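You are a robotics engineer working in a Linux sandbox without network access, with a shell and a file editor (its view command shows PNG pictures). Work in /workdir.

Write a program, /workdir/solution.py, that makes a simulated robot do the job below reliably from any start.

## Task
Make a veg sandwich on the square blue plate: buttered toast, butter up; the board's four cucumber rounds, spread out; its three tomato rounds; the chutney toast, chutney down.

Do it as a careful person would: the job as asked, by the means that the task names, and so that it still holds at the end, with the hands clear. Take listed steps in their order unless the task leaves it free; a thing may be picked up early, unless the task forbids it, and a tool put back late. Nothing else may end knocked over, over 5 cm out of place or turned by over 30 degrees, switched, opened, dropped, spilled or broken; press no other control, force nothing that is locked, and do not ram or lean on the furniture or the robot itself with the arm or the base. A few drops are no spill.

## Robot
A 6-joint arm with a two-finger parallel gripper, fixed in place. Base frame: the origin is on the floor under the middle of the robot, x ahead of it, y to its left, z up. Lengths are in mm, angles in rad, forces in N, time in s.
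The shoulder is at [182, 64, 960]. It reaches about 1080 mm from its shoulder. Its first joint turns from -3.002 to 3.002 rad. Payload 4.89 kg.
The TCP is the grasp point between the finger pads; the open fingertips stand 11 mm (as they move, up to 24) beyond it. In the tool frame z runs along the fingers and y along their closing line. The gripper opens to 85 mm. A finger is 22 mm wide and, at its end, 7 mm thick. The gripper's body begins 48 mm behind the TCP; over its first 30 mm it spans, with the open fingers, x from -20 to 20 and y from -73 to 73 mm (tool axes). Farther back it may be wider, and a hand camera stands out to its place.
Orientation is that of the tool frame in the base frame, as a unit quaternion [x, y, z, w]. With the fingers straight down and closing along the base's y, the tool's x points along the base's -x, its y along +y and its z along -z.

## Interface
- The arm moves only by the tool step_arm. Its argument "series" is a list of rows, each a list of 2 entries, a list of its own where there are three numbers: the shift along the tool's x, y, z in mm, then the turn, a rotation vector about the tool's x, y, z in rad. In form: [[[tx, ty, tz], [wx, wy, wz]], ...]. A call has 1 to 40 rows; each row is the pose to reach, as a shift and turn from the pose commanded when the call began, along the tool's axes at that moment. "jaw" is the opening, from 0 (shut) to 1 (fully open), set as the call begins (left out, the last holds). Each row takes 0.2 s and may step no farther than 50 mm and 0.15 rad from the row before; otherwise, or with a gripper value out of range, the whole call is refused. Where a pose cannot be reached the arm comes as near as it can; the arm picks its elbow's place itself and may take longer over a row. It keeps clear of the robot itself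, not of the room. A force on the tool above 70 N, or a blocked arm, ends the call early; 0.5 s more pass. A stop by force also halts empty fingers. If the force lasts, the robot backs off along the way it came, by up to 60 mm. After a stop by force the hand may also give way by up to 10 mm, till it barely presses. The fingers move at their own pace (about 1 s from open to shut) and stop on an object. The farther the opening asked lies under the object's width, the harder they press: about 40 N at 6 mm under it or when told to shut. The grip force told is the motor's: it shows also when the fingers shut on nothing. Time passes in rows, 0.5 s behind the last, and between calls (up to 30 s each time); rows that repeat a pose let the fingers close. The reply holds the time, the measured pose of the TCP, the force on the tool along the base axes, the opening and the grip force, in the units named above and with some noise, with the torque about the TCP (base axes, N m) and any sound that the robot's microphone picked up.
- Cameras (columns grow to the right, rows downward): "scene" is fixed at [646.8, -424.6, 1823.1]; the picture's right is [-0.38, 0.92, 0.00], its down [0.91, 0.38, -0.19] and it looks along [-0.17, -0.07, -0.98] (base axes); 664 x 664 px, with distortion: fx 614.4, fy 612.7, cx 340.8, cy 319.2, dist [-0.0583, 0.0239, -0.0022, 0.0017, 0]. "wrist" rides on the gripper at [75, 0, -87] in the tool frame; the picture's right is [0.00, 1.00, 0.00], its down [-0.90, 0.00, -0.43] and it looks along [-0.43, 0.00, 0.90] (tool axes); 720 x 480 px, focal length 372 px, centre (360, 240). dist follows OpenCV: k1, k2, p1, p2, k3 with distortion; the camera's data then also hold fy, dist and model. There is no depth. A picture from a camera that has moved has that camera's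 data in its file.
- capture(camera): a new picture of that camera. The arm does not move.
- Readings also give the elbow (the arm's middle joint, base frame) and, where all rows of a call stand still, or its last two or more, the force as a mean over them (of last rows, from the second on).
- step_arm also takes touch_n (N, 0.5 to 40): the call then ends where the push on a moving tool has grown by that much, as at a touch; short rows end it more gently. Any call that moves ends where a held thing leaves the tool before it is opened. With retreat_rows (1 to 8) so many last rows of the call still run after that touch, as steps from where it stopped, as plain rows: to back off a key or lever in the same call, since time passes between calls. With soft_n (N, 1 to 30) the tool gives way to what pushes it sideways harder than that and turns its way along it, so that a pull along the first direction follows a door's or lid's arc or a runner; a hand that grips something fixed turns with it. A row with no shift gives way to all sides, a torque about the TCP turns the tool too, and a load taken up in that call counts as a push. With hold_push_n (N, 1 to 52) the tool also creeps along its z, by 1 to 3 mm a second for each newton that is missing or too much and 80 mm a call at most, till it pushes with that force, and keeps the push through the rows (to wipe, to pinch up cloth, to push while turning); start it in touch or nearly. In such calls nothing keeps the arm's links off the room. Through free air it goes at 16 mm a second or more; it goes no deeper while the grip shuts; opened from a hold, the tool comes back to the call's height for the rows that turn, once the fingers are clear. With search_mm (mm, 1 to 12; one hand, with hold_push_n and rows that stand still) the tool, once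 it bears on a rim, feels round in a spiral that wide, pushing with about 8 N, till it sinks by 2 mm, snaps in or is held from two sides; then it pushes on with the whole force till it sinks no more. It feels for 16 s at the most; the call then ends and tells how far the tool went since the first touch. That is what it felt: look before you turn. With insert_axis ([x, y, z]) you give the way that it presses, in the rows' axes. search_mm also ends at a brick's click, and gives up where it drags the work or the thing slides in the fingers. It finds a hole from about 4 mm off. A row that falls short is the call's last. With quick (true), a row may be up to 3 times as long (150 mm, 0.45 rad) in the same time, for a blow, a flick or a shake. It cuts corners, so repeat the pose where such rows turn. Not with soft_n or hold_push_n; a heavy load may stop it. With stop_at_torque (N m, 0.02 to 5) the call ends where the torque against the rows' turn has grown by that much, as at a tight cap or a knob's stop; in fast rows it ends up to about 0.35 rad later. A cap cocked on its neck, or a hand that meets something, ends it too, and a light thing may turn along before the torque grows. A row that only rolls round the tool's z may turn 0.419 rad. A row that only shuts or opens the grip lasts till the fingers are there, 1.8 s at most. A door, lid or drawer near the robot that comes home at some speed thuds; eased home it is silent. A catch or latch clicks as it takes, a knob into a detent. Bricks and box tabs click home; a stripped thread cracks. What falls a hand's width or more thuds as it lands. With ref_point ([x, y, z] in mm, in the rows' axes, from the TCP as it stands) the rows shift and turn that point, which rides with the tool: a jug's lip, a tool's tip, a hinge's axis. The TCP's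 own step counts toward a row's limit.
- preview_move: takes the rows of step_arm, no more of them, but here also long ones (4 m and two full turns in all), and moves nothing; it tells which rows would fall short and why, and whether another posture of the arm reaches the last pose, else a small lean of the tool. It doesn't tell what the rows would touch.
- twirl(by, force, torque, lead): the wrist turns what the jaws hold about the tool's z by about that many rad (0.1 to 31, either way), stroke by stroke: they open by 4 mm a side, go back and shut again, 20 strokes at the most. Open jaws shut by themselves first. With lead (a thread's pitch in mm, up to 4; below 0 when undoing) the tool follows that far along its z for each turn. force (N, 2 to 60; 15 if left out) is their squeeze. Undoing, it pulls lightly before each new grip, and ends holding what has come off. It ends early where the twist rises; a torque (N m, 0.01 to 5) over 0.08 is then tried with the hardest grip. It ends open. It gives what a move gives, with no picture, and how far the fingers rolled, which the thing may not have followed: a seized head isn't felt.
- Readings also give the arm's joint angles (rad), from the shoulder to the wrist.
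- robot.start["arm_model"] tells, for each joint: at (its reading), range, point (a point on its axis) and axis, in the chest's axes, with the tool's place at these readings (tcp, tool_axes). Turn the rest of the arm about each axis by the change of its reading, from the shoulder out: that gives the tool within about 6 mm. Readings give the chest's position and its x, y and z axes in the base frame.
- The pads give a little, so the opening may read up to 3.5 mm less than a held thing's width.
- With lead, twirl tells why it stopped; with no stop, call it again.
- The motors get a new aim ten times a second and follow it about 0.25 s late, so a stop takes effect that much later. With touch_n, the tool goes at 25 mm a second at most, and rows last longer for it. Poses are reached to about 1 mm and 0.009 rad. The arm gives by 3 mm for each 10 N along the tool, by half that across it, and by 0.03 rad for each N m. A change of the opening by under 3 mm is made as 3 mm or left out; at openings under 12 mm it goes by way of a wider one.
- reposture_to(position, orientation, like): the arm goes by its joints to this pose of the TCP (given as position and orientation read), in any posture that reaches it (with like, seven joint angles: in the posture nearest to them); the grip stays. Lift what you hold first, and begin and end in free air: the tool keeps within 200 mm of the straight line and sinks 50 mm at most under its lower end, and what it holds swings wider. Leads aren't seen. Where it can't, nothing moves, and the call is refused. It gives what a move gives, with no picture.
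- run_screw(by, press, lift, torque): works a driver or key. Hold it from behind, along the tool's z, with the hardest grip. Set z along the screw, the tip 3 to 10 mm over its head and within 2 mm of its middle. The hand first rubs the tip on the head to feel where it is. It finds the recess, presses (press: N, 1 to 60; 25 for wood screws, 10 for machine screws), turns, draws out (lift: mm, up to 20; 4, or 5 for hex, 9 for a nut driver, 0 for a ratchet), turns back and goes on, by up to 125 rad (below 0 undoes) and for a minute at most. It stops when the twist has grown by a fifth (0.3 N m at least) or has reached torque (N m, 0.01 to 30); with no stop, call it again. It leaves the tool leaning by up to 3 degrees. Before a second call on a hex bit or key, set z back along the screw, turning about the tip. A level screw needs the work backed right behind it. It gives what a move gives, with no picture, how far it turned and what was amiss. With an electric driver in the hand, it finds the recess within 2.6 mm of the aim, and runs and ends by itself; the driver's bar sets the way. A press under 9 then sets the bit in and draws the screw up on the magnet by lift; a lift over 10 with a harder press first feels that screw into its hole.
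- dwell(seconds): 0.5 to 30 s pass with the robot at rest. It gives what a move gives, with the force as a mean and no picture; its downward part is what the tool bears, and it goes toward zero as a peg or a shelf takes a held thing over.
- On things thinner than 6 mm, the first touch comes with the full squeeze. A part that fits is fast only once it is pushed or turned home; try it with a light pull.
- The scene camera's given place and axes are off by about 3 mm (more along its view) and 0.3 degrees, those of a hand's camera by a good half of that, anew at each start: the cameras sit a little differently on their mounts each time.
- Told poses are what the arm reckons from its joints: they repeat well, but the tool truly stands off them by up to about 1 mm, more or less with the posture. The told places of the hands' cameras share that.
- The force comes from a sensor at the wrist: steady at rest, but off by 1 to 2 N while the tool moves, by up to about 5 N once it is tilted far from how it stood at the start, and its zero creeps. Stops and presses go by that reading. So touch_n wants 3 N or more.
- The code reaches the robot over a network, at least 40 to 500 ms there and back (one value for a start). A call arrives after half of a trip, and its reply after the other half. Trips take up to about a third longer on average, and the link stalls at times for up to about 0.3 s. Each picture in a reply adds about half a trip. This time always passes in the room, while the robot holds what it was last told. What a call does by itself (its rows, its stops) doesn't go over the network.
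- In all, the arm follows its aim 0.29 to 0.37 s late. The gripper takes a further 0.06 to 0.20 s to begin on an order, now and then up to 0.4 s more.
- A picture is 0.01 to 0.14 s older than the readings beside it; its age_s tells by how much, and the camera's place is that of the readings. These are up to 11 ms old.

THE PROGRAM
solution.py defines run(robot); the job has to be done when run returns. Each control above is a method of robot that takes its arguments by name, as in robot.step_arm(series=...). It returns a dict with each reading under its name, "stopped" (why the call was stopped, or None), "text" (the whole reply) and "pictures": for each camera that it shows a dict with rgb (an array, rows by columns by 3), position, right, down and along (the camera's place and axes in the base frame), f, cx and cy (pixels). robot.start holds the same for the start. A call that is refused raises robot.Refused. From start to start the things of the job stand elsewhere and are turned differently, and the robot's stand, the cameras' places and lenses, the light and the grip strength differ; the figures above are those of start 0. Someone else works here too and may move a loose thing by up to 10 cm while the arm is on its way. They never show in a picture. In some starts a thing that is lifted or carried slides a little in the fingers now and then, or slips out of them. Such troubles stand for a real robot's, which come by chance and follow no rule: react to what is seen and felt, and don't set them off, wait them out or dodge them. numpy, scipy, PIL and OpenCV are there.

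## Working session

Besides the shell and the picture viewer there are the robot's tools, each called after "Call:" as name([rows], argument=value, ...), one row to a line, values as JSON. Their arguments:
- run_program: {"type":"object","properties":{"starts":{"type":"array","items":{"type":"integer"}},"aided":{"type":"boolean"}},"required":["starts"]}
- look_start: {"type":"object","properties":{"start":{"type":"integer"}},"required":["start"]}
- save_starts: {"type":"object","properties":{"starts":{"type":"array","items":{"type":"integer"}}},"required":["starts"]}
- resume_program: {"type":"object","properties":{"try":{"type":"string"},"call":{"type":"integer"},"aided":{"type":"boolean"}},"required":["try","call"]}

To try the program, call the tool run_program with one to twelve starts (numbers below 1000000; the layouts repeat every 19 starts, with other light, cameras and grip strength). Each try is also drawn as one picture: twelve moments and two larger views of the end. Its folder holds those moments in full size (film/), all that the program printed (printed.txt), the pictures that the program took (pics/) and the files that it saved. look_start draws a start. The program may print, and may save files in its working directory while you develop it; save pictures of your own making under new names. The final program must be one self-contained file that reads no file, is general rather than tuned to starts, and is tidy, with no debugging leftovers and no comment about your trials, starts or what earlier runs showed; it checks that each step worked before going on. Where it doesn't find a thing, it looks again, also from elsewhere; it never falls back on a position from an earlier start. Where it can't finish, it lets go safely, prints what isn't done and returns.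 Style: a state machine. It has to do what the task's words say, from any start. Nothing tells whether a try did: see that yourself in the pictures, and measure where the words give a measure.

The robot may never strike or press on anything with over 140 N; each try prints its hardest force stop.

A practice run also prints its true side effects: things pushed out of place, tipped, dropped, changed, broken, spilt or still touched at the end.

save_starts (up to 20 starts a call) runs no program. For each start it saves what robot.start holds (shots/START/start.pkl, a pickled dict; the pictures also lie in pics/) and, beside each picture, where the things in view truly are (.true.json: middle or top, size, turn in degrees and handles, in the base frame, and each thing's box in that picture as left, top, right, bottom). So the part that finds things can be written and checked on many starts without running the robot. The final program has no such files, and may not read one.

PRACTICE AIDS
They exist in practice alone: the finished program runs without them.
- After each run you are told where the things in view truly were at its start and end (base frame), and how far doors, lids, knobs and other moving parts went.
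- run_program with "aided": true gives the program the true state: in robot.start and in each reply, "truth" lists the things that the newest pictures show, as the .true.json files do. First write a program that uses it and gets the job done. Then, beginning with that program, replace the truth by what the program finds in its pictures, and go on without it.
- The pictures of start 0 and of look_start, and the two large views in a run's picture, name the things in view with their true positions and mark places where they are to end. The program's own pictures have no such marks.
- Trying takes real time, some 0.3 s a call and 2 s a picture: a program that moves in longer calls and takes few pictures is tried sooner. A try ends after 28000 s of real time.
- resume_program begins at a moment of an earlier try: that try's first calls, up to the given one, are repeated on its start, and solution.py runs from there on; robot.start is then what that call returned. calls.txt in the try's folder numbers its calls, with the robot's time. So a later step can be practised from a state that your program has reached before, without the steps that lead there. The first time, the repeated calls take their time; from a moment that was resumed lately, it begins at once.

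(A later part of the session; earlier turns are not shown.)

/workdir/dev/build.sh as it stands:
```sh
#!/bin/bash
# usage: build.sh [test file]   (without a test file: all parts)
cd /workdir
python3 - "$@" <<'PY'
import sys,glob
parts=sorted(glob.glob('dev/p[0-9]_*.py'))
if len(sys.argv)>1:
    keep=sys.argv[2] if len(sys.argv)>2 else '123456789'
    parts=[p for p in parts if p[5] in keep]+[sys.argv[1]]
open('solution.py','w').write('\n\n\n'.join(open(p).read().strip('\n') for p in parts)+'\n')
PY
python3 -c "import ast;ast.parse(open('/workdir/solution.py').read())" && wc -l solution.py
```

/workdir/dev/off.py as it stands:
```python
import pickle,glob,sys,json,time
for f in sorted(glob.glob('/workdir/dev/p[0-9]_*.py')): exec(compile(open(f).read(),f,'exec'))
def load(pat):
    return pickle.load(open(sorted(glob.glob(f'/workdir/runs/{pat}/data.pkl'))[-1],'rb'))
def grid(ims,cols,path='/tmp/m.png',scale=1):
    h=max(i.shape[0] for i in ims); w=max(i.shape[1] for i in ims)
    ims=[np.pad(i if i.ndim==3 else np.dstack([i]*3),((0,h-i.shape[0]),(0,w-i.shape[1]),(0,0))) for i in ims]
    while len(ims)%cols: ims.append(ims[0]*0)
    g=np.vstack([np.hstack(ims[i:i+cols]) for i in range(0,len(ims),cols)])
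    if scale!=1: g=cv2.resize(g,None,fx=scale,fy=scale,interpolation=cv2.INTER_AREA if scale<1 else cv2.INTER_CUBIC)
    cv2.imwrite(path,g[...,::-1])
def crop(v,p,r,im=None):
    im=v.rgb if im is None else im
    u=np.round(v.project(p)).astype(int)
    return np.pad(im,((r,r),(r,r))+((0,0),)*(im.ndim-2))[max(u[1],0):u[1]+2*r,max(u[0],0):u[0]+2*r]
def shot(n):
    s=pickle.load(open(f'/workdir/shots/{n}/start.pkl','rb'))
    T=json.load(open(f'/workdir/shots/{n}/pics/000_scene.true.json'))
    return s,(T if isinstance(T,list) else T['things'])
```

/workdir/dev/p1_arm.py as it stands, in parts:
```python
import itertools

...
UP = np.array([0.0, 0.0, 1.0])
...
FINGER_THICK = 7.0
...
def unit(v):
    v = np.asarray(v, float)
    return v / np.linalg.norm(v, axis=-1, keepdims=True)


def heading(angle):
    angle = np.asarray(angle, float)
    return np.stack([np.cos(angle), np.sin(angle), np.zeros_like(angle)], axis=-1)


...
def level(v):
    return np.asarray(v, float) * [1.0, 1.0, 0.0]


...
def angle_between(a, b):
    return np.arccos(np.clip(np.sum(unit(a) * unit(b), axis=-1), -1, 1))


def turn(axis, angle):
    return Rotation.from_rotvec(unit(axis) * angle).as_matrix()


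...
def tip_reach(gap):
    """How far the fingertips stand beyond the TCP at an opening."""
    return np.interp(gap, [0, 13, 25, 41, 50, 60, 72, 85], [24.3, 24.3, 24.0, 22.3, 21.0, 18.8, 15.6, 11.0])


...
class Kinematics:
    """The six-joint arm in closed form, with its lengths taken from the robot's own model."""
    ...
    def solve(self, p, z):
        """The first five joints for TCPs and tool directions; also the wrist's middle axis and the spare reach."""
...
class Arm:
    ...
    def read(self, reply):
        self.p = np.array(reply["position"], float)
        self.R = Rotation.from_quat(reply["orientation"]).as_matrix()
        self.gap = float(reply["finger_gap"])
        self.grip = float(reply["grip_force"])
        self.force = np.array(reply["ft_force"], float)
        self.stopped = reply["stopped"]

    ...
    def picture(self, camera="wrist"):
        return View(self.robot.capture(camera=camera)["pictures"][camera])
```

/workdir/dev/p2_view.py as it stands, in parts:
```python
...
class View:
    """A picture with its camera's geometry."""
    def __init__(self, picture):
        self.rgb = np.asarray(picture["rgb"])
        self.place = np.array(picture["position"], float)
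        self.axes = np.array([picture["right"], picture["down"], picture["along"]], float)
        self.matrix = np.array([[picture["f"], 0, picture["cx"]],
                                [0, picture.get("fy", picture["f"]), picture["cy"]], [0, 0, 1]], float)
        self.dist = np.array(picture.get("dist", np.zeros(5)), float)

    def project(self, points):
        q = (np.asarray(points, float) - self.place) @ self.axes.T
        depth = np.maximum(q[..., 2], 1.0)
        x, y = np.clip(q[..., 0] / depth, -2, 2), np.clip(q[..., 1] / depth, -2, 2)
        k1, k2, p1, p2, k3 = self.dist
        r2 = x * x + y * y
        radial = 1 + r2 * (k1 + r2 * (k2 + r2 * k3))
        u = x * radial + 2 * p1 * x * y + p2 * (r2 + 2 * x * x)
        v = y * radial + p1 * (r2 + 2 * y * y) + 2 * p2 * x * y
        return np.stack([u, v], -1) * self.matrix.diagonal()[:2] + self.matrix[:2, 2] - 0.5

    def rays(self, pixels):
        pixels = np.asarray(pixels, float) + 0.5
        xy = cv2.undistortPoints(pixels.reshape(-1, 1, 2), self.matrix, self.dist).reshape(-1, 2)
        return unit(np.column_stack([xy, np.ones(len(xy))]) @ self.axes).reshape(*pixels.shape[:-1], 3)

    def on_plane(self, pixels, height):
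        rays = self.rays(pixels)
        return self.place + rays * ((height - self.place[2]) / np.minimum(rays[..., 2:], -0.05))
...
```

View /tmp/m.png

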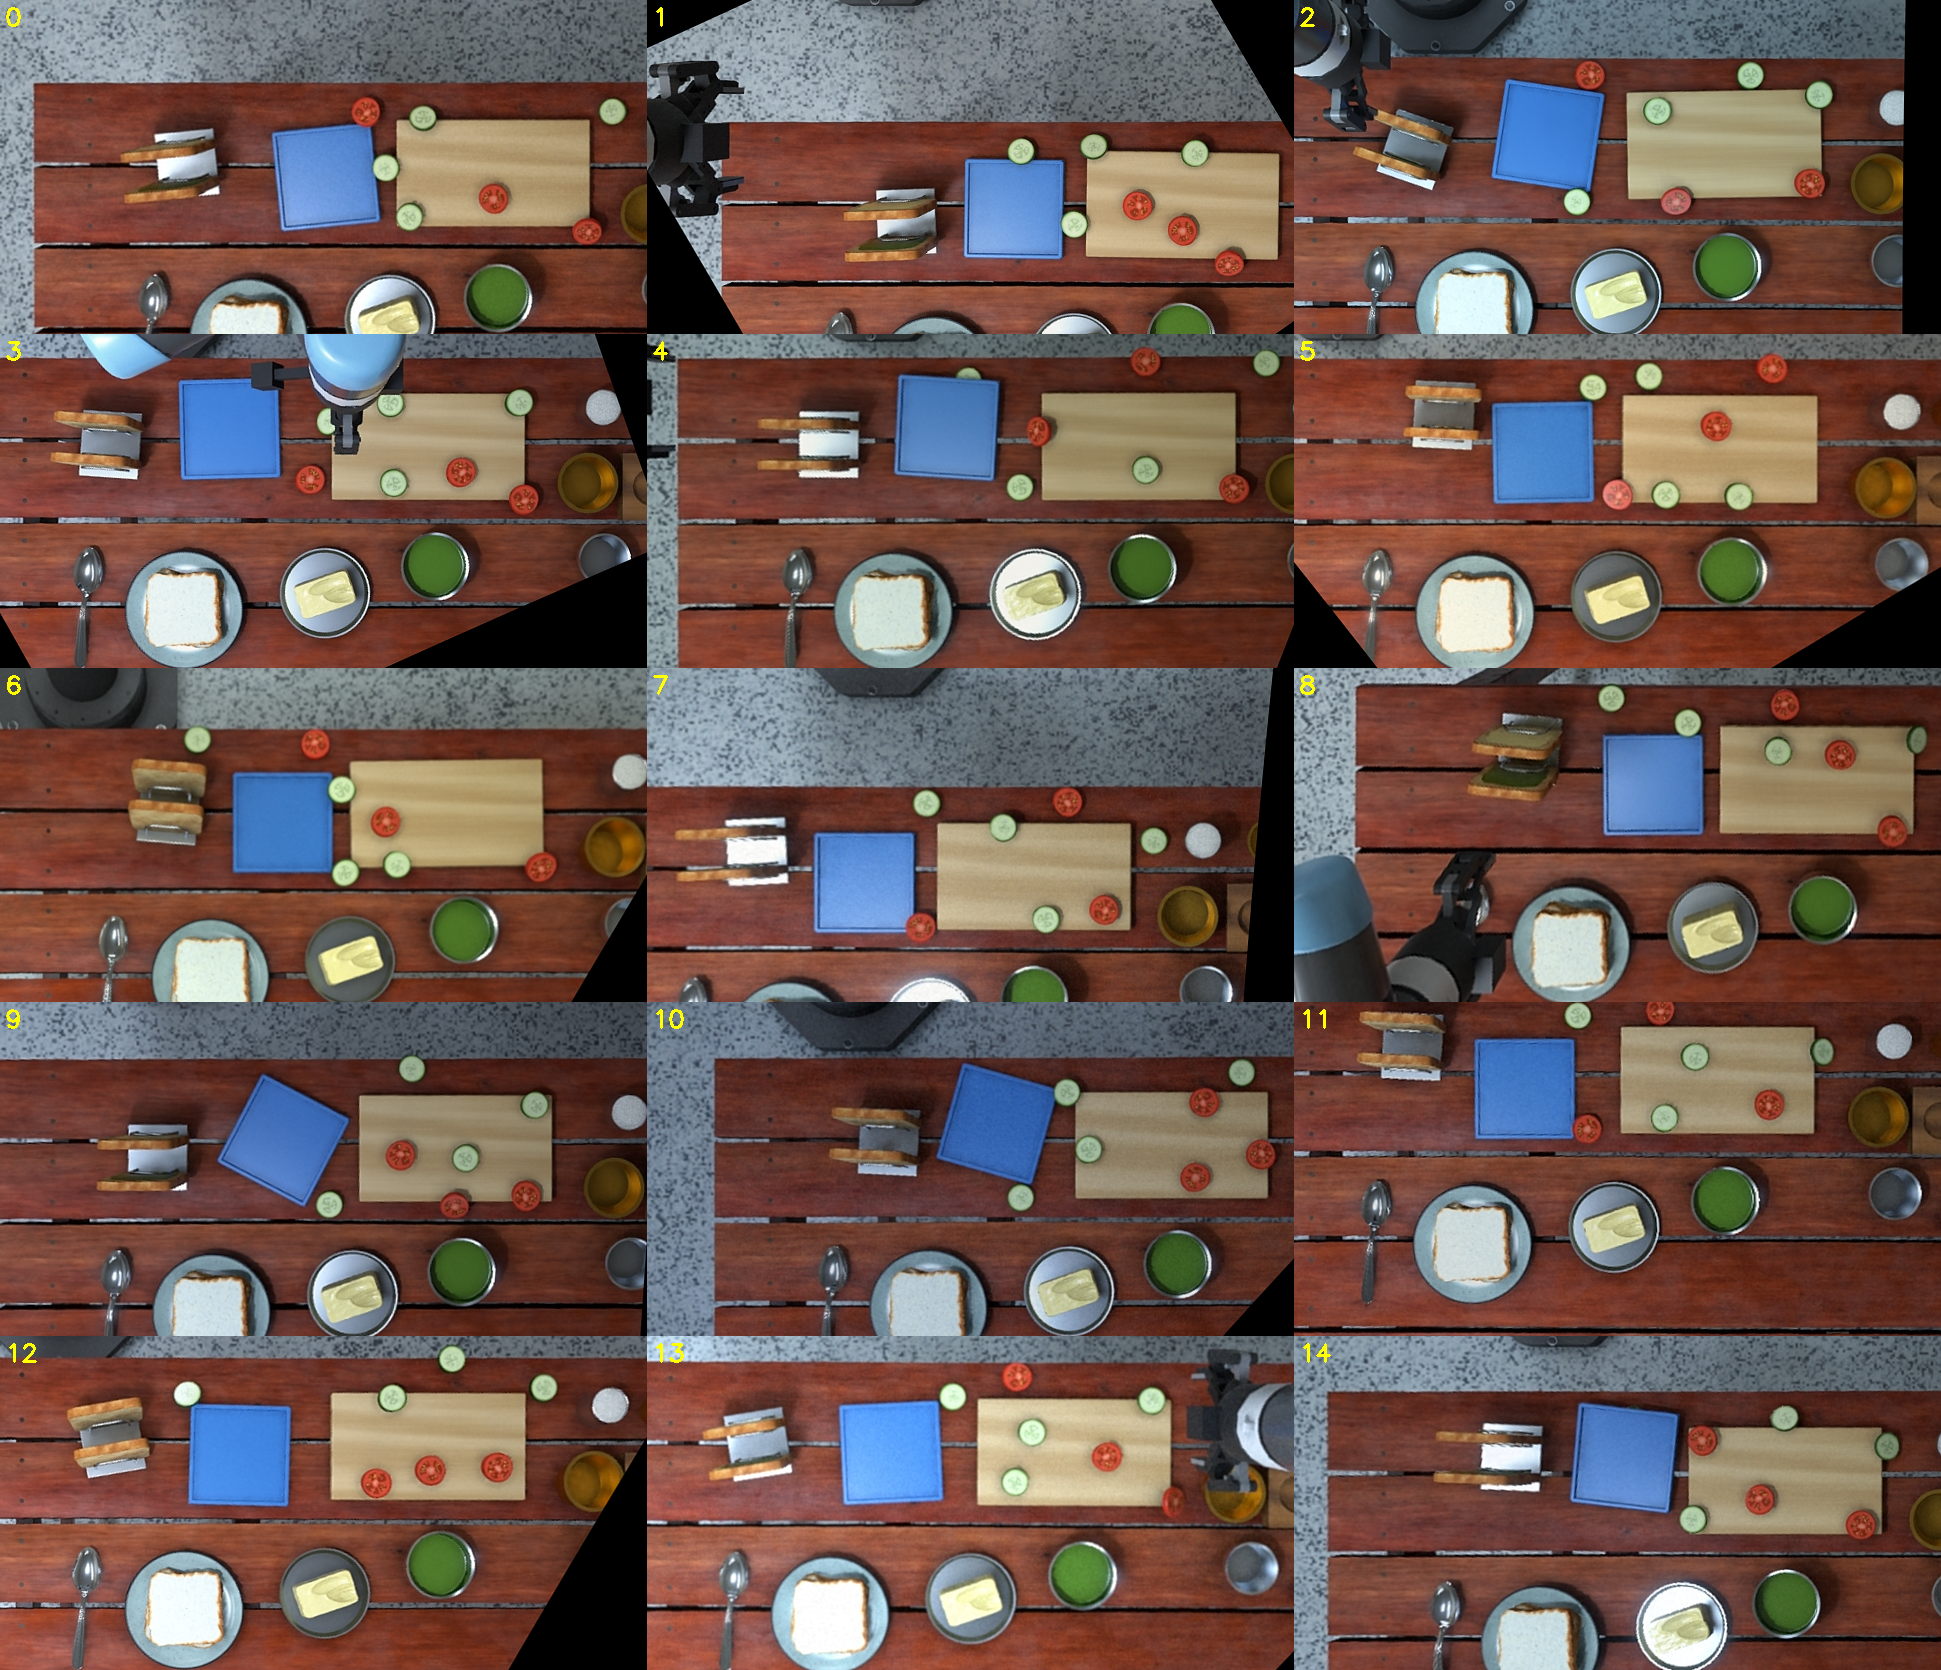

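```bash
cd /workdir && python3 -c "
exec(open('dev/off.py').read())
for n in range(19):
    s,T=shot(n); kin=Kinematics(s)
    b=[t for t in T if t['name']=='pale wooden board']
    p=[t for t in T if 'blue plate' in t['name']][0]
    R=[t for t in T if 'round' in t['name'] and abs(t['centre'][1]-p['centre'][1])<220]
    print(n,'plate',p['centre'],p['yaw'],p['tilt'],'board',b and (b[0]['centre'],b[0]['size'],b[0]['yaw']),'|',' '.join('%s z%d t%d r%d;'%(t['name'][0],t['centre'][2],t['tilt'],np.linalg.norm(level(t['centre']-kin.base))) for t in R))
s,T=shot(2)
for t in T: print({k:v for k,v in t.items() if k!='box'})
" | sed 's/\.0//g'
```

```text
0 plate [444, -601, 764] -174 0 board [] | c z763 t0 r956; c z775 t0 r833; c z775 t35 r737; c z774 t5 r754; t z773 t26 r1031; t z776 t0 r895; t z769 t14 r672;
1 plate [499, -641, 764] 179 0 board [] | c z775 t0 r903; c z774 t5 r850; c z769 t16 r715; c z773 t29 r782; t z774 t28 r1049; t z776 t0 r965; t z776 t0 r891;
2 plate [337, -529, 764] 172 0 board [] | c z775 t0 r824; c z775 t0 r660; c z763 t0 r726; c z769 t14 r704; t z776 t0 r895; t z775 t31 r782; t z764 t0 r554;
3 plate [296, -468, 764] 2 0 board ([595, -495, 766], [290, 160, 12], 180) | c z775 t0 r795; c z775 t0 r731; c z775 t0 r642; c z774 t32 r598; t z776 t0 r789; t z764 t0 r651; t z776 t0 r886;
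4 plate [409, -467, 769] 86 3 board [] | c z763 t0 r905; c z775 t0 r834; c z763 t0 r719; c z764 t0 r548; t z776 t0 r955; t z764 t0 r742; t z775 t32 r678;
5 plate [431, -501, 764] -179 0 board ([695, -495, 766], [290, 160, 12], -180) | c z763 t0 r655; c z775 t0 r788; c z768 t13 r600; c z775 t0 r868; t z776 t0 r777; t z764 t0 r806; t z773 t24 r740;
6 plate [390, -555, 764] -180 0 board [] | c z775 t0 r796; c z772 t26 r759; c z774 t5 r657; c z763 t0 r474; t z774 t30 r949; t z776 t0 r737; t z764 t0 r577;
7 plate [290, -655, 764] 180 0 board [] | c z763 t0 r888; c z763 t0 r625; c z775 t0 r869; c z775 t0 r721; t z764 t0 r754; t z770 t17 r786; t z776 t0 r910;
8 plate [500, -504, 764] -179 0 board [] | c z775 t36 r937; c z768 t14 r640; c z763 t0 r530; c z775 t0 r770; t z776 t0 r849; t z776 t0 r977; t z764 t0 r743;
9 plate [386, -533, 764] -118 0 board [] | c z775 t0 r850; c z775 t0 r819; c z763 t0 r743; c z763 t0 r670; t z776 t0 r923; t z774 t28 r858; t z776 t0 r748;
10 plate [482, -512, 764] -106 0 board [] | c z763 t0 r902; c z774 t5 r704; c z775 t0 r786; c z763 t0 r773; t z776 t0 r990; t z776 t0 r932; t z776 t0 r877;
11 plate [307, -459, 764] -180 0 board [] | c z775 t0 r647; c z771 t24 r799; c z763 t0 r477; c z775 t0 r677; t z776 t0 r777; t z769 t13 r620; t z764 t0 r563;
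12 plate [363, -558, 764] 179 0 board ([645, -545, 766], [290, 160, 12], 180) | c z763 t0 r746; c z775 t0 r710; c z763 t0 r885; c z769 t15 r519; t z776 t0 r895; t z776 t0 r825; t z776 t0 r785;
13 plate [430, 547, 764] 3 0 board ([155, 545, 766], [290, 160, 12], 0) | c z775 t0 r467; c z775 t0 r617; c z775 t0 r539; c z763 t0 r539; t z776 t0 r553; t z775 t33 r620; t z764 t0 r468;
14 plate [454, -511, 769] -97 4 board [] | c z771 t22 r778; c z773 t29 r927; c z775 t0 r782; t z776 t0 r965; t z776 t0 r706; t z776 t0 r828;
15 plate [340, -455, 764] 180 0 board [] | c z769 t15 r626; c z763 t0 r591; c z768 t13 r478; c z775 t0 r556; t z776 t0 r843; t z776 t0 r735; t z776 t0 r702;
16 plate [326, -553, 764] 90 0 board ([595, -545, 766], [290, 160, 12], -180) | c z763 t0 r811; c z775 t36 r849; c z763 t0 r739; c z775 t0 r715; t z773 t24 r693; t z764 t0 r517; t z776 t0 r802;
17 plate [418, -474, 764] 27 0 board [] | c z775 t0 r875; c z775 t0 r678; c z769 t15 r508; c z775 t0 r731; t z776 t0 r925; t z776 t0 r873; t z775 t31 r709;
18 plate [350, -558, 764] -96 0 board [] | c z775 t0 r849; c z763 t0 r636; c z763 t0 r769; c z775 t0 r730; t z764 t0 r764; t z776 t0 r814; t z774 t30 r910;
{'name': 'buttered toast', 'centre': [146, -524, 816], 'size': [105, 105, 13], 'yaw': 161, 'tilt': 90, 'foot_top_z': [764, 869]}
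{'name': 'cucumber round', 'centre': [739, -468, 775], 'size': [41, 41, 7], 'yaw': 122, 'tilt': 0, 'foot_top_z': [772, 779]}
{'name': 'cucumber round', 'centre': [500, -493, 775], 'size': [41, 41, 7], 'yaw': 114, 'tilt': 0, 'foot_top_z': [772, 779]}
{'name': 'cucumber round', 'centre': [640, -437, 763], 'size': [40, 42, 7], 'yaw': 149, 'tilt': 0, 'foot_top_z': [760, 767]}
{'name': 'cucumber round', 'centre': [381, -627, 769], 'size': [40, 42, 7], 'yaw': -11, 'tilt': 14, 'foot_top_z': [760, 777]}
{'name': 'tomato round', 'centre': [726, -599, 776], 'size': [43, 45, 8], 'yaw': 92, 'tilt': 0, 'foot_top_z': [772, 780]}
{'name': 'tomato round', 'centre': [529, -626, 775], 'size': [44, 44, 8], 'yaw': 172, 'tilt': 31, 'foot_top_z': [758, 791]}
{'name': 'tomato round', 'centre': [400, -438, 764], 'size': [45, 43, 8], 'yaw': 171, 'tilt': 0, 'foot_top_z': [760, 768]}
{'name': 'chutney toast', 'centre': [128, -577, 816], 'size': [105, 105, 13], 'yaw': 161, 'tilt': 90, 'foot_top_z': [764, 869]}
{'name': 'square blue plate', 'centre': [337, -529, 764], 'size': [150, 150, 9], 'yaw': 172, 'tilt': 0, 'foot_top_z': [760, 769]}
{'name': 'toast rack', 'centre': [137, -550, 784], 'size': [90, 100, 48], 'yaw': 161, 'tilt': 0, 'foot_top_z': [760, 808]}
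{'name': 'steel chutney spoon', 'centre': [79, -788, 766], 'size': [184, 42, 22], 'yaw': 84, 'tilt': 5, 'foot_top_z': [747, 786]}
{'name': 'bread slice', 'centre': [232, -788, 786], 'corners': [[280, -739, 784], [185, -738, 783], [185, -837, 784], [284, -833, 788]], 'top_z': 792}
{'name': 'bread slice', 'centre': [230, -791, 773], 'corners': [[195, -731, 776], [174, -830, 770], [272, -843, 769], [286, -748, 769]], 'top_z': 779}
{'name': 'plate of spare bread', 'centre': [230, -790, 769], 'size': [177, 177, 18], 'yaw': 40, 'tilt': 0, 'foot_top_z': [760, 778]}
```

```bash
cd /workdir
python3 -c "
exec(open('dev/off.py').read())
import os
ims=[]
for f in sorted(glob.glob('runs/00[45]_*/data.pkl')):
    for d in pickle.load(open(f,'rb')):
        if d['tag']=='tomato round':
            v=View(d['pic']); ims.append(crop(v,d['target'],70))
print(len(ims))
grid(ims[:66],11)
"
```

```text
66
```

View /tmp/m.png

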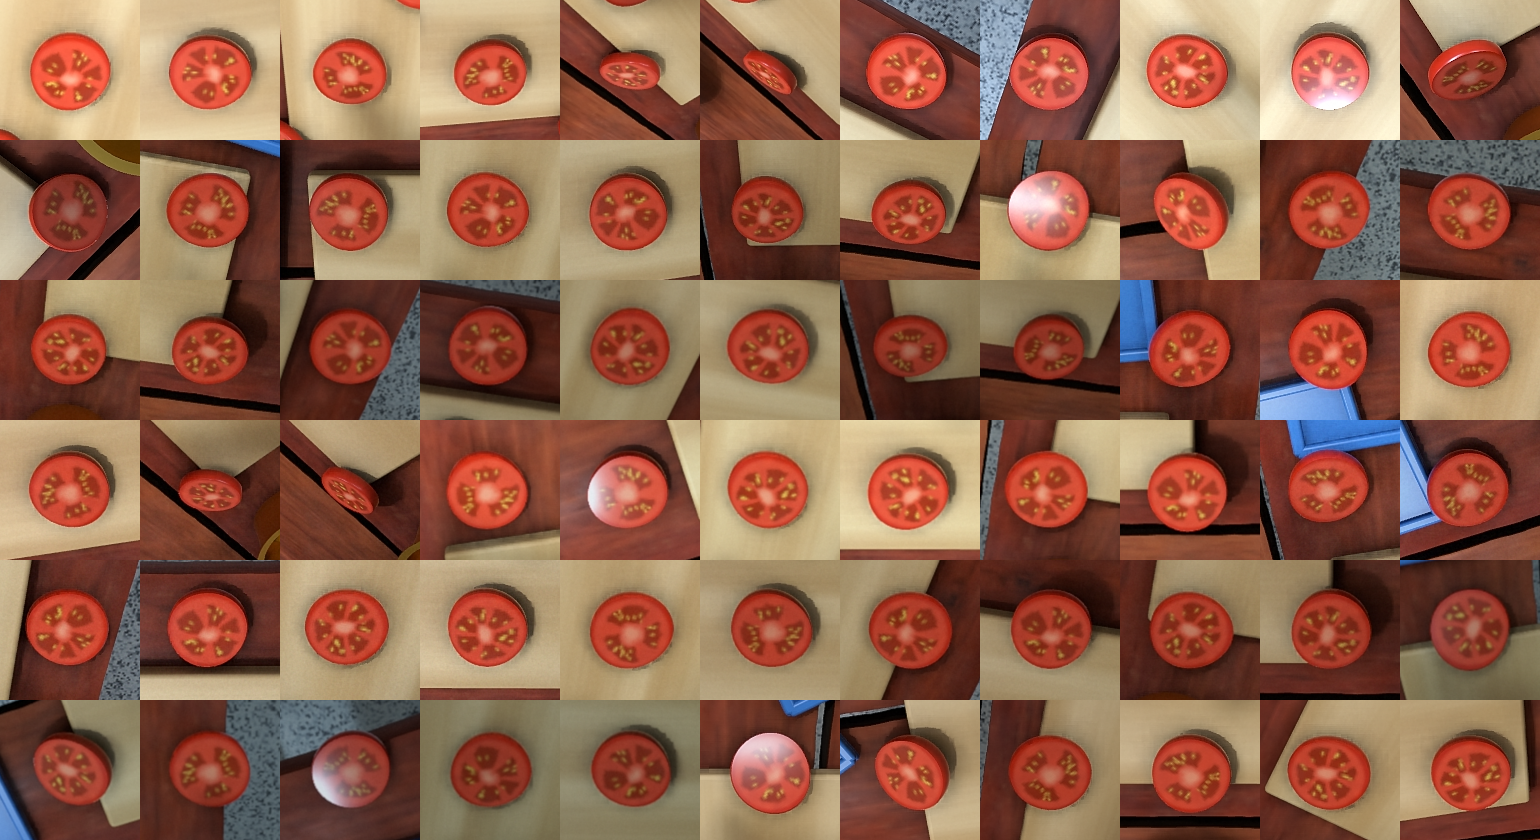

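```bash
cd /workdir && python3 -c "
exec(open('dev/off.py').read())
ims=[]
for f in sorted(glob.glob('runs/00[45]_*/data.pkl')):
    for d in pickle.load(open(f,'rb')):
        if d['tag']=='cucumber round':
            v=View(d['pic']); ims.append(crop(v,d['target'],62))
print(len(ims))
grid(ims[:84],12)
"
```

```text
86
```

View /tmp/m.png

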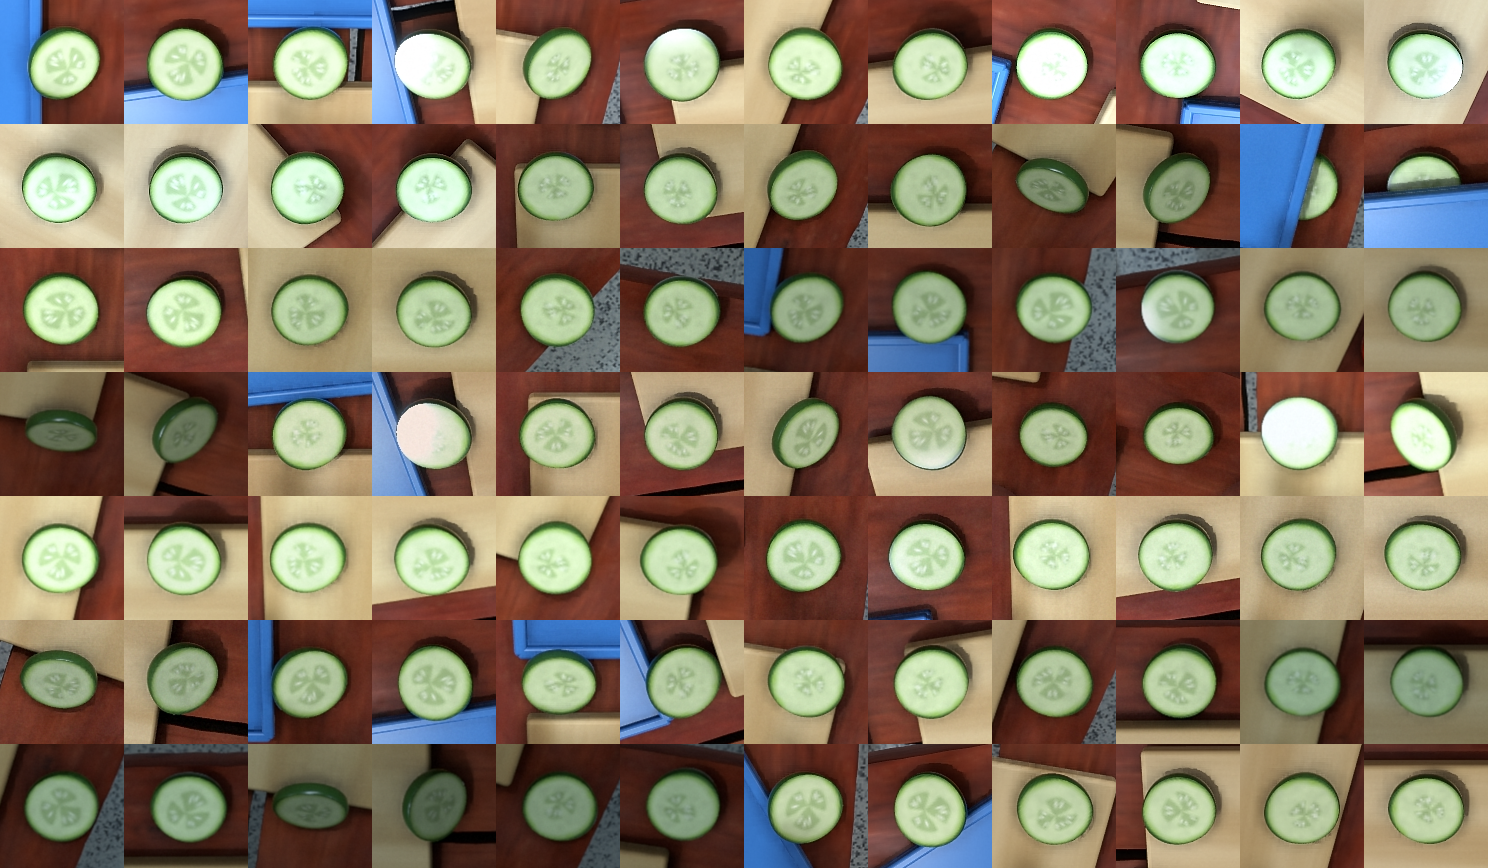

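```bash
cd /workdir && python3 - <<'EOF'
import re
s=open('dev/p2_view.py').read()
s=s.replace('''        self.dist = np.array(picture.get("dist", np.zeros(5)), float)
''','''        self.dist = np.array(picture.get("dist", np.zeros(5)), float)
        self.smooth = cv2.GaussianBlur(self.rgb.astype(np.float32), (0, 0), 0.7)
        self.clear = np.ones(self.rgb.shape[:2], np.uint8)

    def hide(self, points, margin=4):
        """Marks the part of the picture that a convex body covers."""
        hull = cv2.convexHull(np.round(self.project(points)).astype(np.int32))
        cv2.fillConvexPoly(self.clear, hull, 0)
        cv2.polylines(self.clear, [hull], True, 0, 2 * margin)

    def colours(self, points):
        """The colours at a grid of points, and which of the points are in sight."""
        pixels = self.project(points).astype(np.float32)
        return (cv2.remap(self.smooth, pixels, None, cv2.INTER_LINEAR),
                cv2.remap(self.clear, pixels, None, cv2.INTER_NEAREST) > 0)

    def grain(self, point):
        """The size of a pixel at a point."""
        return (point - self.place) @ self.axes[2] / self.matrix[0, 0]
''')
open('dev/p2_view.py','w').write(s)
s=open('dev/p1_arm.py').read()
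s=s.replace('''        return View(self.robot.capture(camera=camera)["pictures"][camera])
''','''        view = View(self.robot.capture(camera=camera)["pictures"][camera])
        hide_hand(view, self.p, self.R, self.gap)
        return view
''')
open('dev/p1_arm.py','w').write(s)
EOF
cat >> dev/p2_view.py <<'EOF'


def hide_hand(view, p, R, gap):
    """Masks the fingers in a picture."""
    tip, half = tip_reach(gap), gap / 2
    sections = [(half, half + FINGER_THICK, tip, 11), (half, half + 13, tip - 38, 12),
                (half - 8, half + 30, tip - 44, 15), (4, 75, -62, 20)]
    for side in (-1, 1):
        for pair in zip(sections, sections[1:]):
            corners = [(x, side * y, z) for inner, outer, z, w in pair for x in (-w, w) for y in (inner, outer)]
            view.hide(p + np.array(corners) @ R.T)
EOF
cat > dev/p3_fit.py <<'EOF'
# ------------------------------------------------------------ fitting shapes

@dataclass(frozen=True)
class Kind:
    """A flat thing: its measures, and the mixes of red, green and blue that fall off across its outline."""

    name: str
    length: float
    width: float
    thick: float
    corner: float
    edges: tuple


PLATE = Kind("plate", 150, 150, 9, 4, ((-1, 0, 1),))
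BOARD = Kind("board", 290, 160, 12, 4, ((0, 1, 0), (0.6, 0, -0.6)))
TOAST = Kind("toast", 105, 105, 13, 14, ((1, 0, -1), (0, 1, 0)))
CRUST = Kind("top crust", 100, 13, 0, 2, ((0.7, 0.7, -0.7),))
CUCUMBER = Kind("cucumber", 41, 41, 7, 20.5, ((0, 1, 0), (-1, 2, -1)))
TOMATO = Kind("tomato", 44, 44, 8, 22, ((1, 0, 0), (1, -1, 0)))


@dataclass
class Slab:
    """Where a flat thing is: the middle of its upper face, and its axes with z out of that face."""

    kind: Kind
    top: np.ndarray
    R: np.ndarray = field(default_factory=lambda: np.eye(3))
    score: float = 0.0

    @property
    def normal(self):
        return self.R[:, 2]

    @property
    def middle(self):
        return self.top - self.normal * self.kind.thick / 2

    @property
    def tilt(self):
        return float(angle_between(self.normal, UP))

    def outside(self, points):
        """How far points lie outside the outline, along the face."""
        kind = self.kind
        over = np.abs((points - self.top) @ self.R[:, :2]) - [kind.length / 2, kind.width / 2] + kind.corner
        return np.linalg.norm(np.maximum(over, 0), axis=-1) + np.minimum(over.max(-1), 0) - kind.corner


def yawed(angle):
    return turn(UP, angle)


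def outline(kind):
    """Points along a thing's outline and the outward directions there, in its own plane."""
    if kind.corner * 2 >= kind.length:
        out = heading(np.arange(48) * np.pi / 24)[:, :2]
        return out * kind.corner, out
    points, out = [], []
    for normal in ((1, 0), (0, 1), (-1, 0), (0, -1)):
        half = np.array([kind.length, kind.width]) / 2
        along = np.array([-normal[1], normal[0]])
        span = abs(half @ along) - kind.corner - 1
        for s in np.linspace(-span, span, int(np.clip(span / 2, 6, 24))):
            points.append(half * normal + s * along)
            out.append(normal)
    return np.array(points), np.array(out, float)


def edge_offsets(view, kind, points, across, reach):
    """For each point, how far off along `across` the outline shows, and how clearly (0 to 1)."""
    step = max(0.25, view.grain(points.mean(0)) / 2)
    count = int(reach / step) + 4
    s = np.arange(-count, count + 1) * step
    colour, seen = view.colours(points[:, None] + s[:, None] * across[:, None])
    inner, outer = colour[:, :-6], colour[:, 6:]
    fall = ((inner - outer) @ np.array(kind.edges, np.float32).T).max(-1)
    contrast = fall / ((inner + outer).max(-1) / 2 + 30) * (seen[:, :-6] & seen[:, 6:])
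    peak = (fall[:, 1:-1] >= fall[:, :-2]) & (fall[:, 1:-1] > fall[:, 2:])
    clarity = np.tanh(np.maximum(contrast[:, 1:-1], 0) / 0.2) * peak
    best = np.argmax(clarity * np.exp(-0.5 * (s[4:-4] / reach) ** 2), axis=1)
    rows = np.arange(len(points))
    before, at, after = (fall[rows, best + k] for k in range(3))
    fine = np.clip(0.5 * (before - after) / np.minimum(before - 2 * at + after, -1e-6), -0.5, 0.5)
    return s[4:-4][best] + fine * step, clarity[rows, best], seen[:, count]


def fit(views, guess, reach, shift=(20, 20, 20), tilt=0.3, stretch=0.02):
    """Moves a slab until its outline lies on the edges in the views; shift, tilt and stretch tell how far it may."""
    kind = guess.kind
    flat, out = outline(kind)
    top, R, moved = guess.top.astype(float), guess.R, np.zeros(9)
    slack = np.array([*shift, tilt, tilt, 0.5, stretch, stretch, stretch * (kind.corner * 2 >= kind.length)]) + 1e-6
    for span in np.r_[np.geomspace(reach, 1.2, 7), 1.2]:
        local = flat @ (np.eye(2) + [[moved[6], moved[8]], [moved[8], moved[7]]])
        rim, outward = top + local @ R[:, :2].T, out @ R[:, :2].T
        rows, offsets, weights, shown = [], [], [], []
        for view in views:
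            wall = np.flatnonzero(np.sum((view.place - rim) * outward, -1) > 0) if kind.thick else []
            index = np.r_[np.arange(len(rim)), wall].astype(int)
            points = np.vstack([rim, rim[wall] - R[:, 2] * kind.thick])
            across = unit(np.cross(np.cross(R[:, 2], outward[index]), view.place - points))
            offset, clarity, seen = edge_offsets(view, kind, points, across, max(span, 1.5 * view.grain(top)))
            a, xy = across @ R, flat[index]
            rows.append(np.column_stack([across, np.cross(points - top, across) @ R, a[:, :2] * xy,
                                         a[:, 0] * xy[:, 1] + a[:, 1] * xy[:, 0]]))
            offsets.append(offset)
            weights.append(clarity / max(1.0, view.grain(top)) ** 2)
            hit = clarity * (np.abs(offset) < max(1.0, view.grain(top)))
            np.maximum.at(hit, index, hit.copy())
            shown.append(hit[:len(rim)][seen[:len(rim)]])
        rows, offsets, weights = np.vstack(rows), np.concatenate(offsets), np.concatenate(weights)
        change = np.zeros(9)
        for _ in range(5):
            w = weights / (1 + ((offsets - rows @ change) / (0.35 * span)) ** 2) ** 2 / 4
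            change = np.linalg.solve((rows.T * w) @ rows + np.diag(slack ** -2.0),
                                     (rows.T * w) @ offsets - moved / slack ** 2)
        top, R, moved = top + change[:3], R @ Rotation.from_rotvec(change[3:6]).as_matrix(), moved + change
    shown = np.concatenate(shown)
    return Slab(kind, top, R, float(shown.sum() / max(len(shown), 0.6 * len(flat) * len(views))))


def fit_round(views, guess):
    """Fits a round, trying it level and leaning every way."""
    leans = [np.eye(3)] + [turn(heading(way), 0.5) for way in np.arange(6) * np.pi / 3]
    fits = [fit(views, Slab(guess.kind, guess.top, lean), 7.0, (10, 10, 6)) for lean in leans]
    return max(fits, key=lambda found: found.score - 0.03 * found.tilt)
EOF
sed -i 's/^import itertools$/import itertools\nfrom dataclasses import dataclass, field/' dev/p1_arm.py
cat >> dev/off.py <<'EOF'
def mk(d):
    v=View(d['pic'])
    if d['tag']!='scene' and 'gap' in d: hide_hand(v,d['p'],d['R'],d['gap'])
    return v
def draw(v,s,im=None,col=(255,255,0),k=1):
    im=v.rgb.copy() if im is None else im
    f,_=outline(s.kind)
    for dz in (0,s.kind.thick):
        for u in v.project(s.top+f@s.R[:,:2].T-s.normal*dz):
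            x,y=np.round((u+0.5)*k-0.5).astype(int)
            if 0<=x<im.shape[1] and 0<=y<im.shape[0]: im[y,x]=col if dz==0 else (0,255,255)
    return im
EOF
cat > dev/e_round.py <<'EOF'
exec(open('/workdir/dev/off.py').read())
rng=np.random.default_rng(0); res=[]; ims=[]
t0=time.time()
for f in sorted(glob.glob('/workdir/runs/00[45]_*/data.pkl')):
    D=[d for d in pickle.load(open(f,'rb')) if 'round' in d['tag']]
    for a,b in zip(D[::2],D[1::2]):
        kind=TOMATO if 'tom' in a['tag'] else CUCUMBER
        T=min([t for t in b['truth']+a['truth'] if t['name']==a['tag']] or [None],key=lambda t:np.linalg.norm(np.array(t['centre'])-a['target']) if t else 0)
        if T is None: continue
        c=np.array(T['centre']); V=[mk(a),mk(b)]
        g=np.array([c[0]+rng.normal()*3,c[1]+rng.normal()*3,774.])
        s=fit_round(V,Slab(kind,g))
        e=s.middle-c; res.append((f[14:25],kind.name[:3],*e,np.degrees(s.tilt),T['tilt'],s.score))
        bad=np.linalg.norm(e)>3.5 or abs(np.degrees(s.tilt)-T['tilt'])>4 or s.score<0.6
        if bad:
            print('%s %s e %.1f %.1f %.1f tilt %.1f/%d score %.2f'%res[-1])
            ims+=[cv2.resize(crop(v,c,60,draw(v,s)),None,fx=2,fy=2,interpolation=cv2.INTER_NEAREST) for v in V]
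print(len(res),time.time()-t0)
for k in ('cuc','tom'):
    A=np.array([r[2:] for r in res if r[1]==k]); print(k,'mean',A[:,:3].mean(0).round(2),'sd',A[:,:3].std(0).round(2),'tilt err',np.abs(A[:,3]-A[:,4]).mean().round(2),'score',np.percentile(A[:,5],[0,10,50]).round(2))
if ims: grid(ims[:30],6)
EOF
python3 dev/e_round.py
```

```text
004_start1/ cuc e -1.3 -1.6 1.4 tilt 9.6/16 score 0.79
004_start1/ cuc e -0.8 -2.5 -2.3 tilt 18.6/29 score 0.73
004_start1/ tom e -0.6 -1.0 -0.2 tilt 4.2/0 score 0.78
004_start1/ tom e 1.2 -1.2 -3.2 tilt 15.2/0 score 0.82
004_start1/ cuc e 0.7 -1.1 -0.1 tilt 10.7/0 score 0.75
004_start1/ tom e 1.1 0.1 -2.9 tilt 18.5/28 score 0.78
004_start13 cuc e 0.2 0.2 5.9 tilt 20.8/0 score 0.77
004_start13 cuc e 2.0 0.6 -3.5 tilt 13.9/0 score 0.73
004_start13 cuc e 0.9 2.4 -2.4 tilt 9.8/0 score 0.74
004_start13 tom e 1.5 1.4 -0.0 tilt 9.1/0 score 0.78
004_start13 cuc e 2.5 1.6 -0.6 tilt 19.8/0 score 0.81
004_start13 tom e 2.4 1.3 -2.5 tilt 21.4/33 score 0.87
004_start14 tom e -0.6 -1.8 -2.2 tilt 10.5/0 score 0.87
004_start14 cuc e -1.7 -2.9 -2.8 tilt 12.7/0 score 0.80
004_start14 cuc e 0.0 -2.6 -3.0 tilt 29.0/22 score 0.69
004_start14 tom e -1.1 -2.0 -0.7 tilt 6.4/0 score 0.87
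004_start14 cuc e 0.6 -1.2 0.4 tilt 33.1/29 score 0.83
004_start4/ cuc e -1.5 -1.8 3.6 tilt 11.6/0 score 0.48
004_start4/ tom e 1.4 -0.7 -2.8 tilt 27.1/32 score 0.93
004_start4/ cuc e -0.5 -0.3 1.1 tilt 7.9/0 score 0.83
004_start4/ cuc e 0.8 -0.7 -2.6 tilt 10.4/0 score 0.81
004_start4/ tom e -0.3 -1.0 -1.3 tilt 10.9/0 score 0.98
004_start4/ tom e 0.4 -1.2 -3.1 tilt 11.3/0 score 0.92
004_start4/ cuc e -0.5 0.3 1.9 tilt 9.0/0 score 0.88
004_start8/ cuc e -1.3 1.0 -1.9 tilt 1.6/14 score 0.80
004_start8/ cuc e -0.1 0.3 -2.8 tilt 6.4/0 score 0.83
004_start8/ cuc e 0.4 -0.1 -4.8 tilt 5.3/0 score 0.78
004_start8/ tom e -0.9 -0.3 -2.8 tilt 8.7/0 score 0.89
004_start8/ tom e -1.5 -1.1 -3.8 tilt 13.6/0 score 0.83
004_start8/ tom e -0.6 -0.7 -5.4 tilt 7.5/0 score 0.94
004_start8/ cuc e 0.4 -0.2 -3.6 tilt 39.2/36 score 0.86
005_start19 tom e -0.6 -0.8 -1.6 tilt 6.8/14 score 0.93
005_start19 cuc e 0.6 -0.8 -1.6 tilt 9.2/0 score 0.90
005_start19 tom e 0.0 -0.8 -2.8 tilt 4.9/0 score 0.90
005_start19 tom e 0.5 0.4 -2.9 tilt 14.8/26 score 0.88
005_start19 cuc e 0.2 1.1 2.7 tilt 8.8/0 score 0.79
005_start22 tom e -1.7 -1.4 2.0 tilt 18.0/0 score 0.85
005_start22 cuc e 0.4 -0.3 -1.7 tilt 11.5/0 score 0.82
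005_start22 cuc e -0.7 -1.4 -1.6 tilt 13.0/0 score 0.80
005_start22 cuc e 0.5 -2.2 -2.2 tilt 5.9/0 score 0.72
005_start30 tom e -2.4 -1.0 -4.5 tilt 5.3/13 score 0.84
005_start30 cuc e -1.5 0.0 3.1 tilt 21.7/0 score 0.68
005_start30 cuc e -1.0 -1.5 -3.3 tilt 15.0/0 score 0.83
005_start30 tom e -1.9 -1.9 -1.1 tilt 14.4/0 score 0.85
005_start30 cuc e -0.8 -2.8 -4.0 tilt 16.6/0 score 0.77
005_start30 tom e -0.6 -1.9 -4.0 tilt 2.3/0 score 0.76
005_start30 cuc e -0.8 -1.3 -5.1 tilt 17.5/24 score 0.81
005_start34 cuc e 0.7 0.3 -1.1 tilt 20.3/15 score 0.90
005_start34 cuc e 0.4 -0.1 -1.8 tilt 8.2/0 score 0.96
005_start34 cuc e -0.6 0.2 1.4 tilt 9.6/0 score 0.88
005_start34 tom e 0.4 -0.2 -1.9 tilt 5.3/0 score 0.93
005_start34 tom e 0.4 0.2 -2.7 tilt 5.1/0 score 0.88
005_start34 tom e 0.9 -0.0 -0.6 tilt 10.9/0 score 0.92
005_start35 tom e 1.5 0.0 -4.0 tilt 18.4/24 score 0.88
005_start35 tom e 0.8 0.0 -0.5 tilt 11.7/0 score 0.85
005_start35 cuc e 1.9 0.3 -4.9 tilt 9.7/0 score 0.81
005_start35 tom e 0.5 -1.0 -4.0 tilt 6.2/0 score 0.87
005_start35 cuc e 0.6 0.1 3.0 tilt 27.5/0 score 0.68
005_start35 cuc e 0.9 -1.3 -3.8 tilt 36.1/36 score 0.83
005_start35 cuc e -0.6 0.6 3.3 tilt 17.0/0 score 0.81
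005_start36 cuc e -0.2 -1.9 -0.3 tilt 25.1/15 score 0.84
005_start36 cuc e 1.3 -0.3 -0.0 tilt 11.8/0 score 0.77
005_start36 cuc e 0.2 -1.5 -0.9 tilt 10.9/0 score 0.76
005_start36 tom e 0.5 -0.3 -1.2 tilt 17.4/0 score 0.80
005_start36 cuc e 2.4 0.2 -0.3 tilt 10.4/0 score 0.80
76 5.912210702896118
cuc mean [ 0.09 -0.59 -1.01] sd [1.04 1.17 2.51] tilt err 9.87 score [0.48 0.72 0.8 ]
tom mean [ 0.02 -0.64 -1.99] sd [1.12 0.94 1.62] tilt err 8.06 score [0.76 0.78 0.87]
```

```bash
cd /workdir && cat > /tmp/a.py <<'EOF'
exec(open('/workdir/dev/off.py').read())
ims=[]
for name in ('004_start13','005_start22','005_start35'):
    D=[d for d in load(name) if 'round' in d['tag']]; n={}
    for a,b in zip(D[::2],D[1::2]):
        kind=TOMATO if 'tom' in a['tag'] else CUCUMBER
        T=min([t for t in b['truth']+a['truth'] if t['name']==a['tag']],key=lambda t:np.linalg.norm(np.array(t['centre'])-a['target']))
        if T['tilt'] or kind.name in n: continue
        n[kind.name]=1
        c=np.array(T['centre']); V=[mk(a),mk(b)]
        s=fit_round(V,Slab(kind,np.array([c[0],c[1],774.]))); print(name,kind.name,s.middle-c,np.degrees(s.tilt),T['size'])
        for v in V:
            k=4; big=cv2.resize(v.rgb,None,fx=k,fy=k,interpolation=cv2.INTER_CUBIC)
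            im=draw(v,s,big,k=k); im=cv2.dilate(np.where((im!=cv2.resize(v.rgb,None,fx=k,fy=k,interpolation=cv2.INTER_CUBIC)).any(-1,keepdims=True),im,0).astype(np.uint8),np.ones((3,3)))
            big=np.where(im.any(-1,keepdims=True),im,big)
            u=np.round(v.project(c)*k).astype(int); ims.append(big[max(0,u[1]-200):u[1]+200,u[0]-200:u[0]+200])
grid(ims,4)
EOF
python3 /tmp/a.py
```

```text
004_start13 cucumber [0.23425448 0.31629415 5.71567695] 20.86967599676363 [40.0, 42.0, 7.0]
004_start13 tomato [ 1.21031291  0.57121827 -0.19197256] 3.6816293131032785 [45.0, 43.0, 8.0]
005_start22 tomato [-1.7197019  -1.3566674   1.88305404] 17.829769185312863 [44.0, 44.0, 8.0]
005_start22 cucumber [ 0.38799282 -0.42130533 -1.94455989] 10.246208724309122 [40.0, 42.0, 7.0]
005_start35 tomato [ 0.90603541  0.04782109 -0.59700981] 11.827352828164907 [44.0, 44.0, 8.0]
005_start35 cucumber [ 1.03040637  0.45909854 -3.10245512] 7.207623517620483 [40.0, 42.0, 7.0]
```

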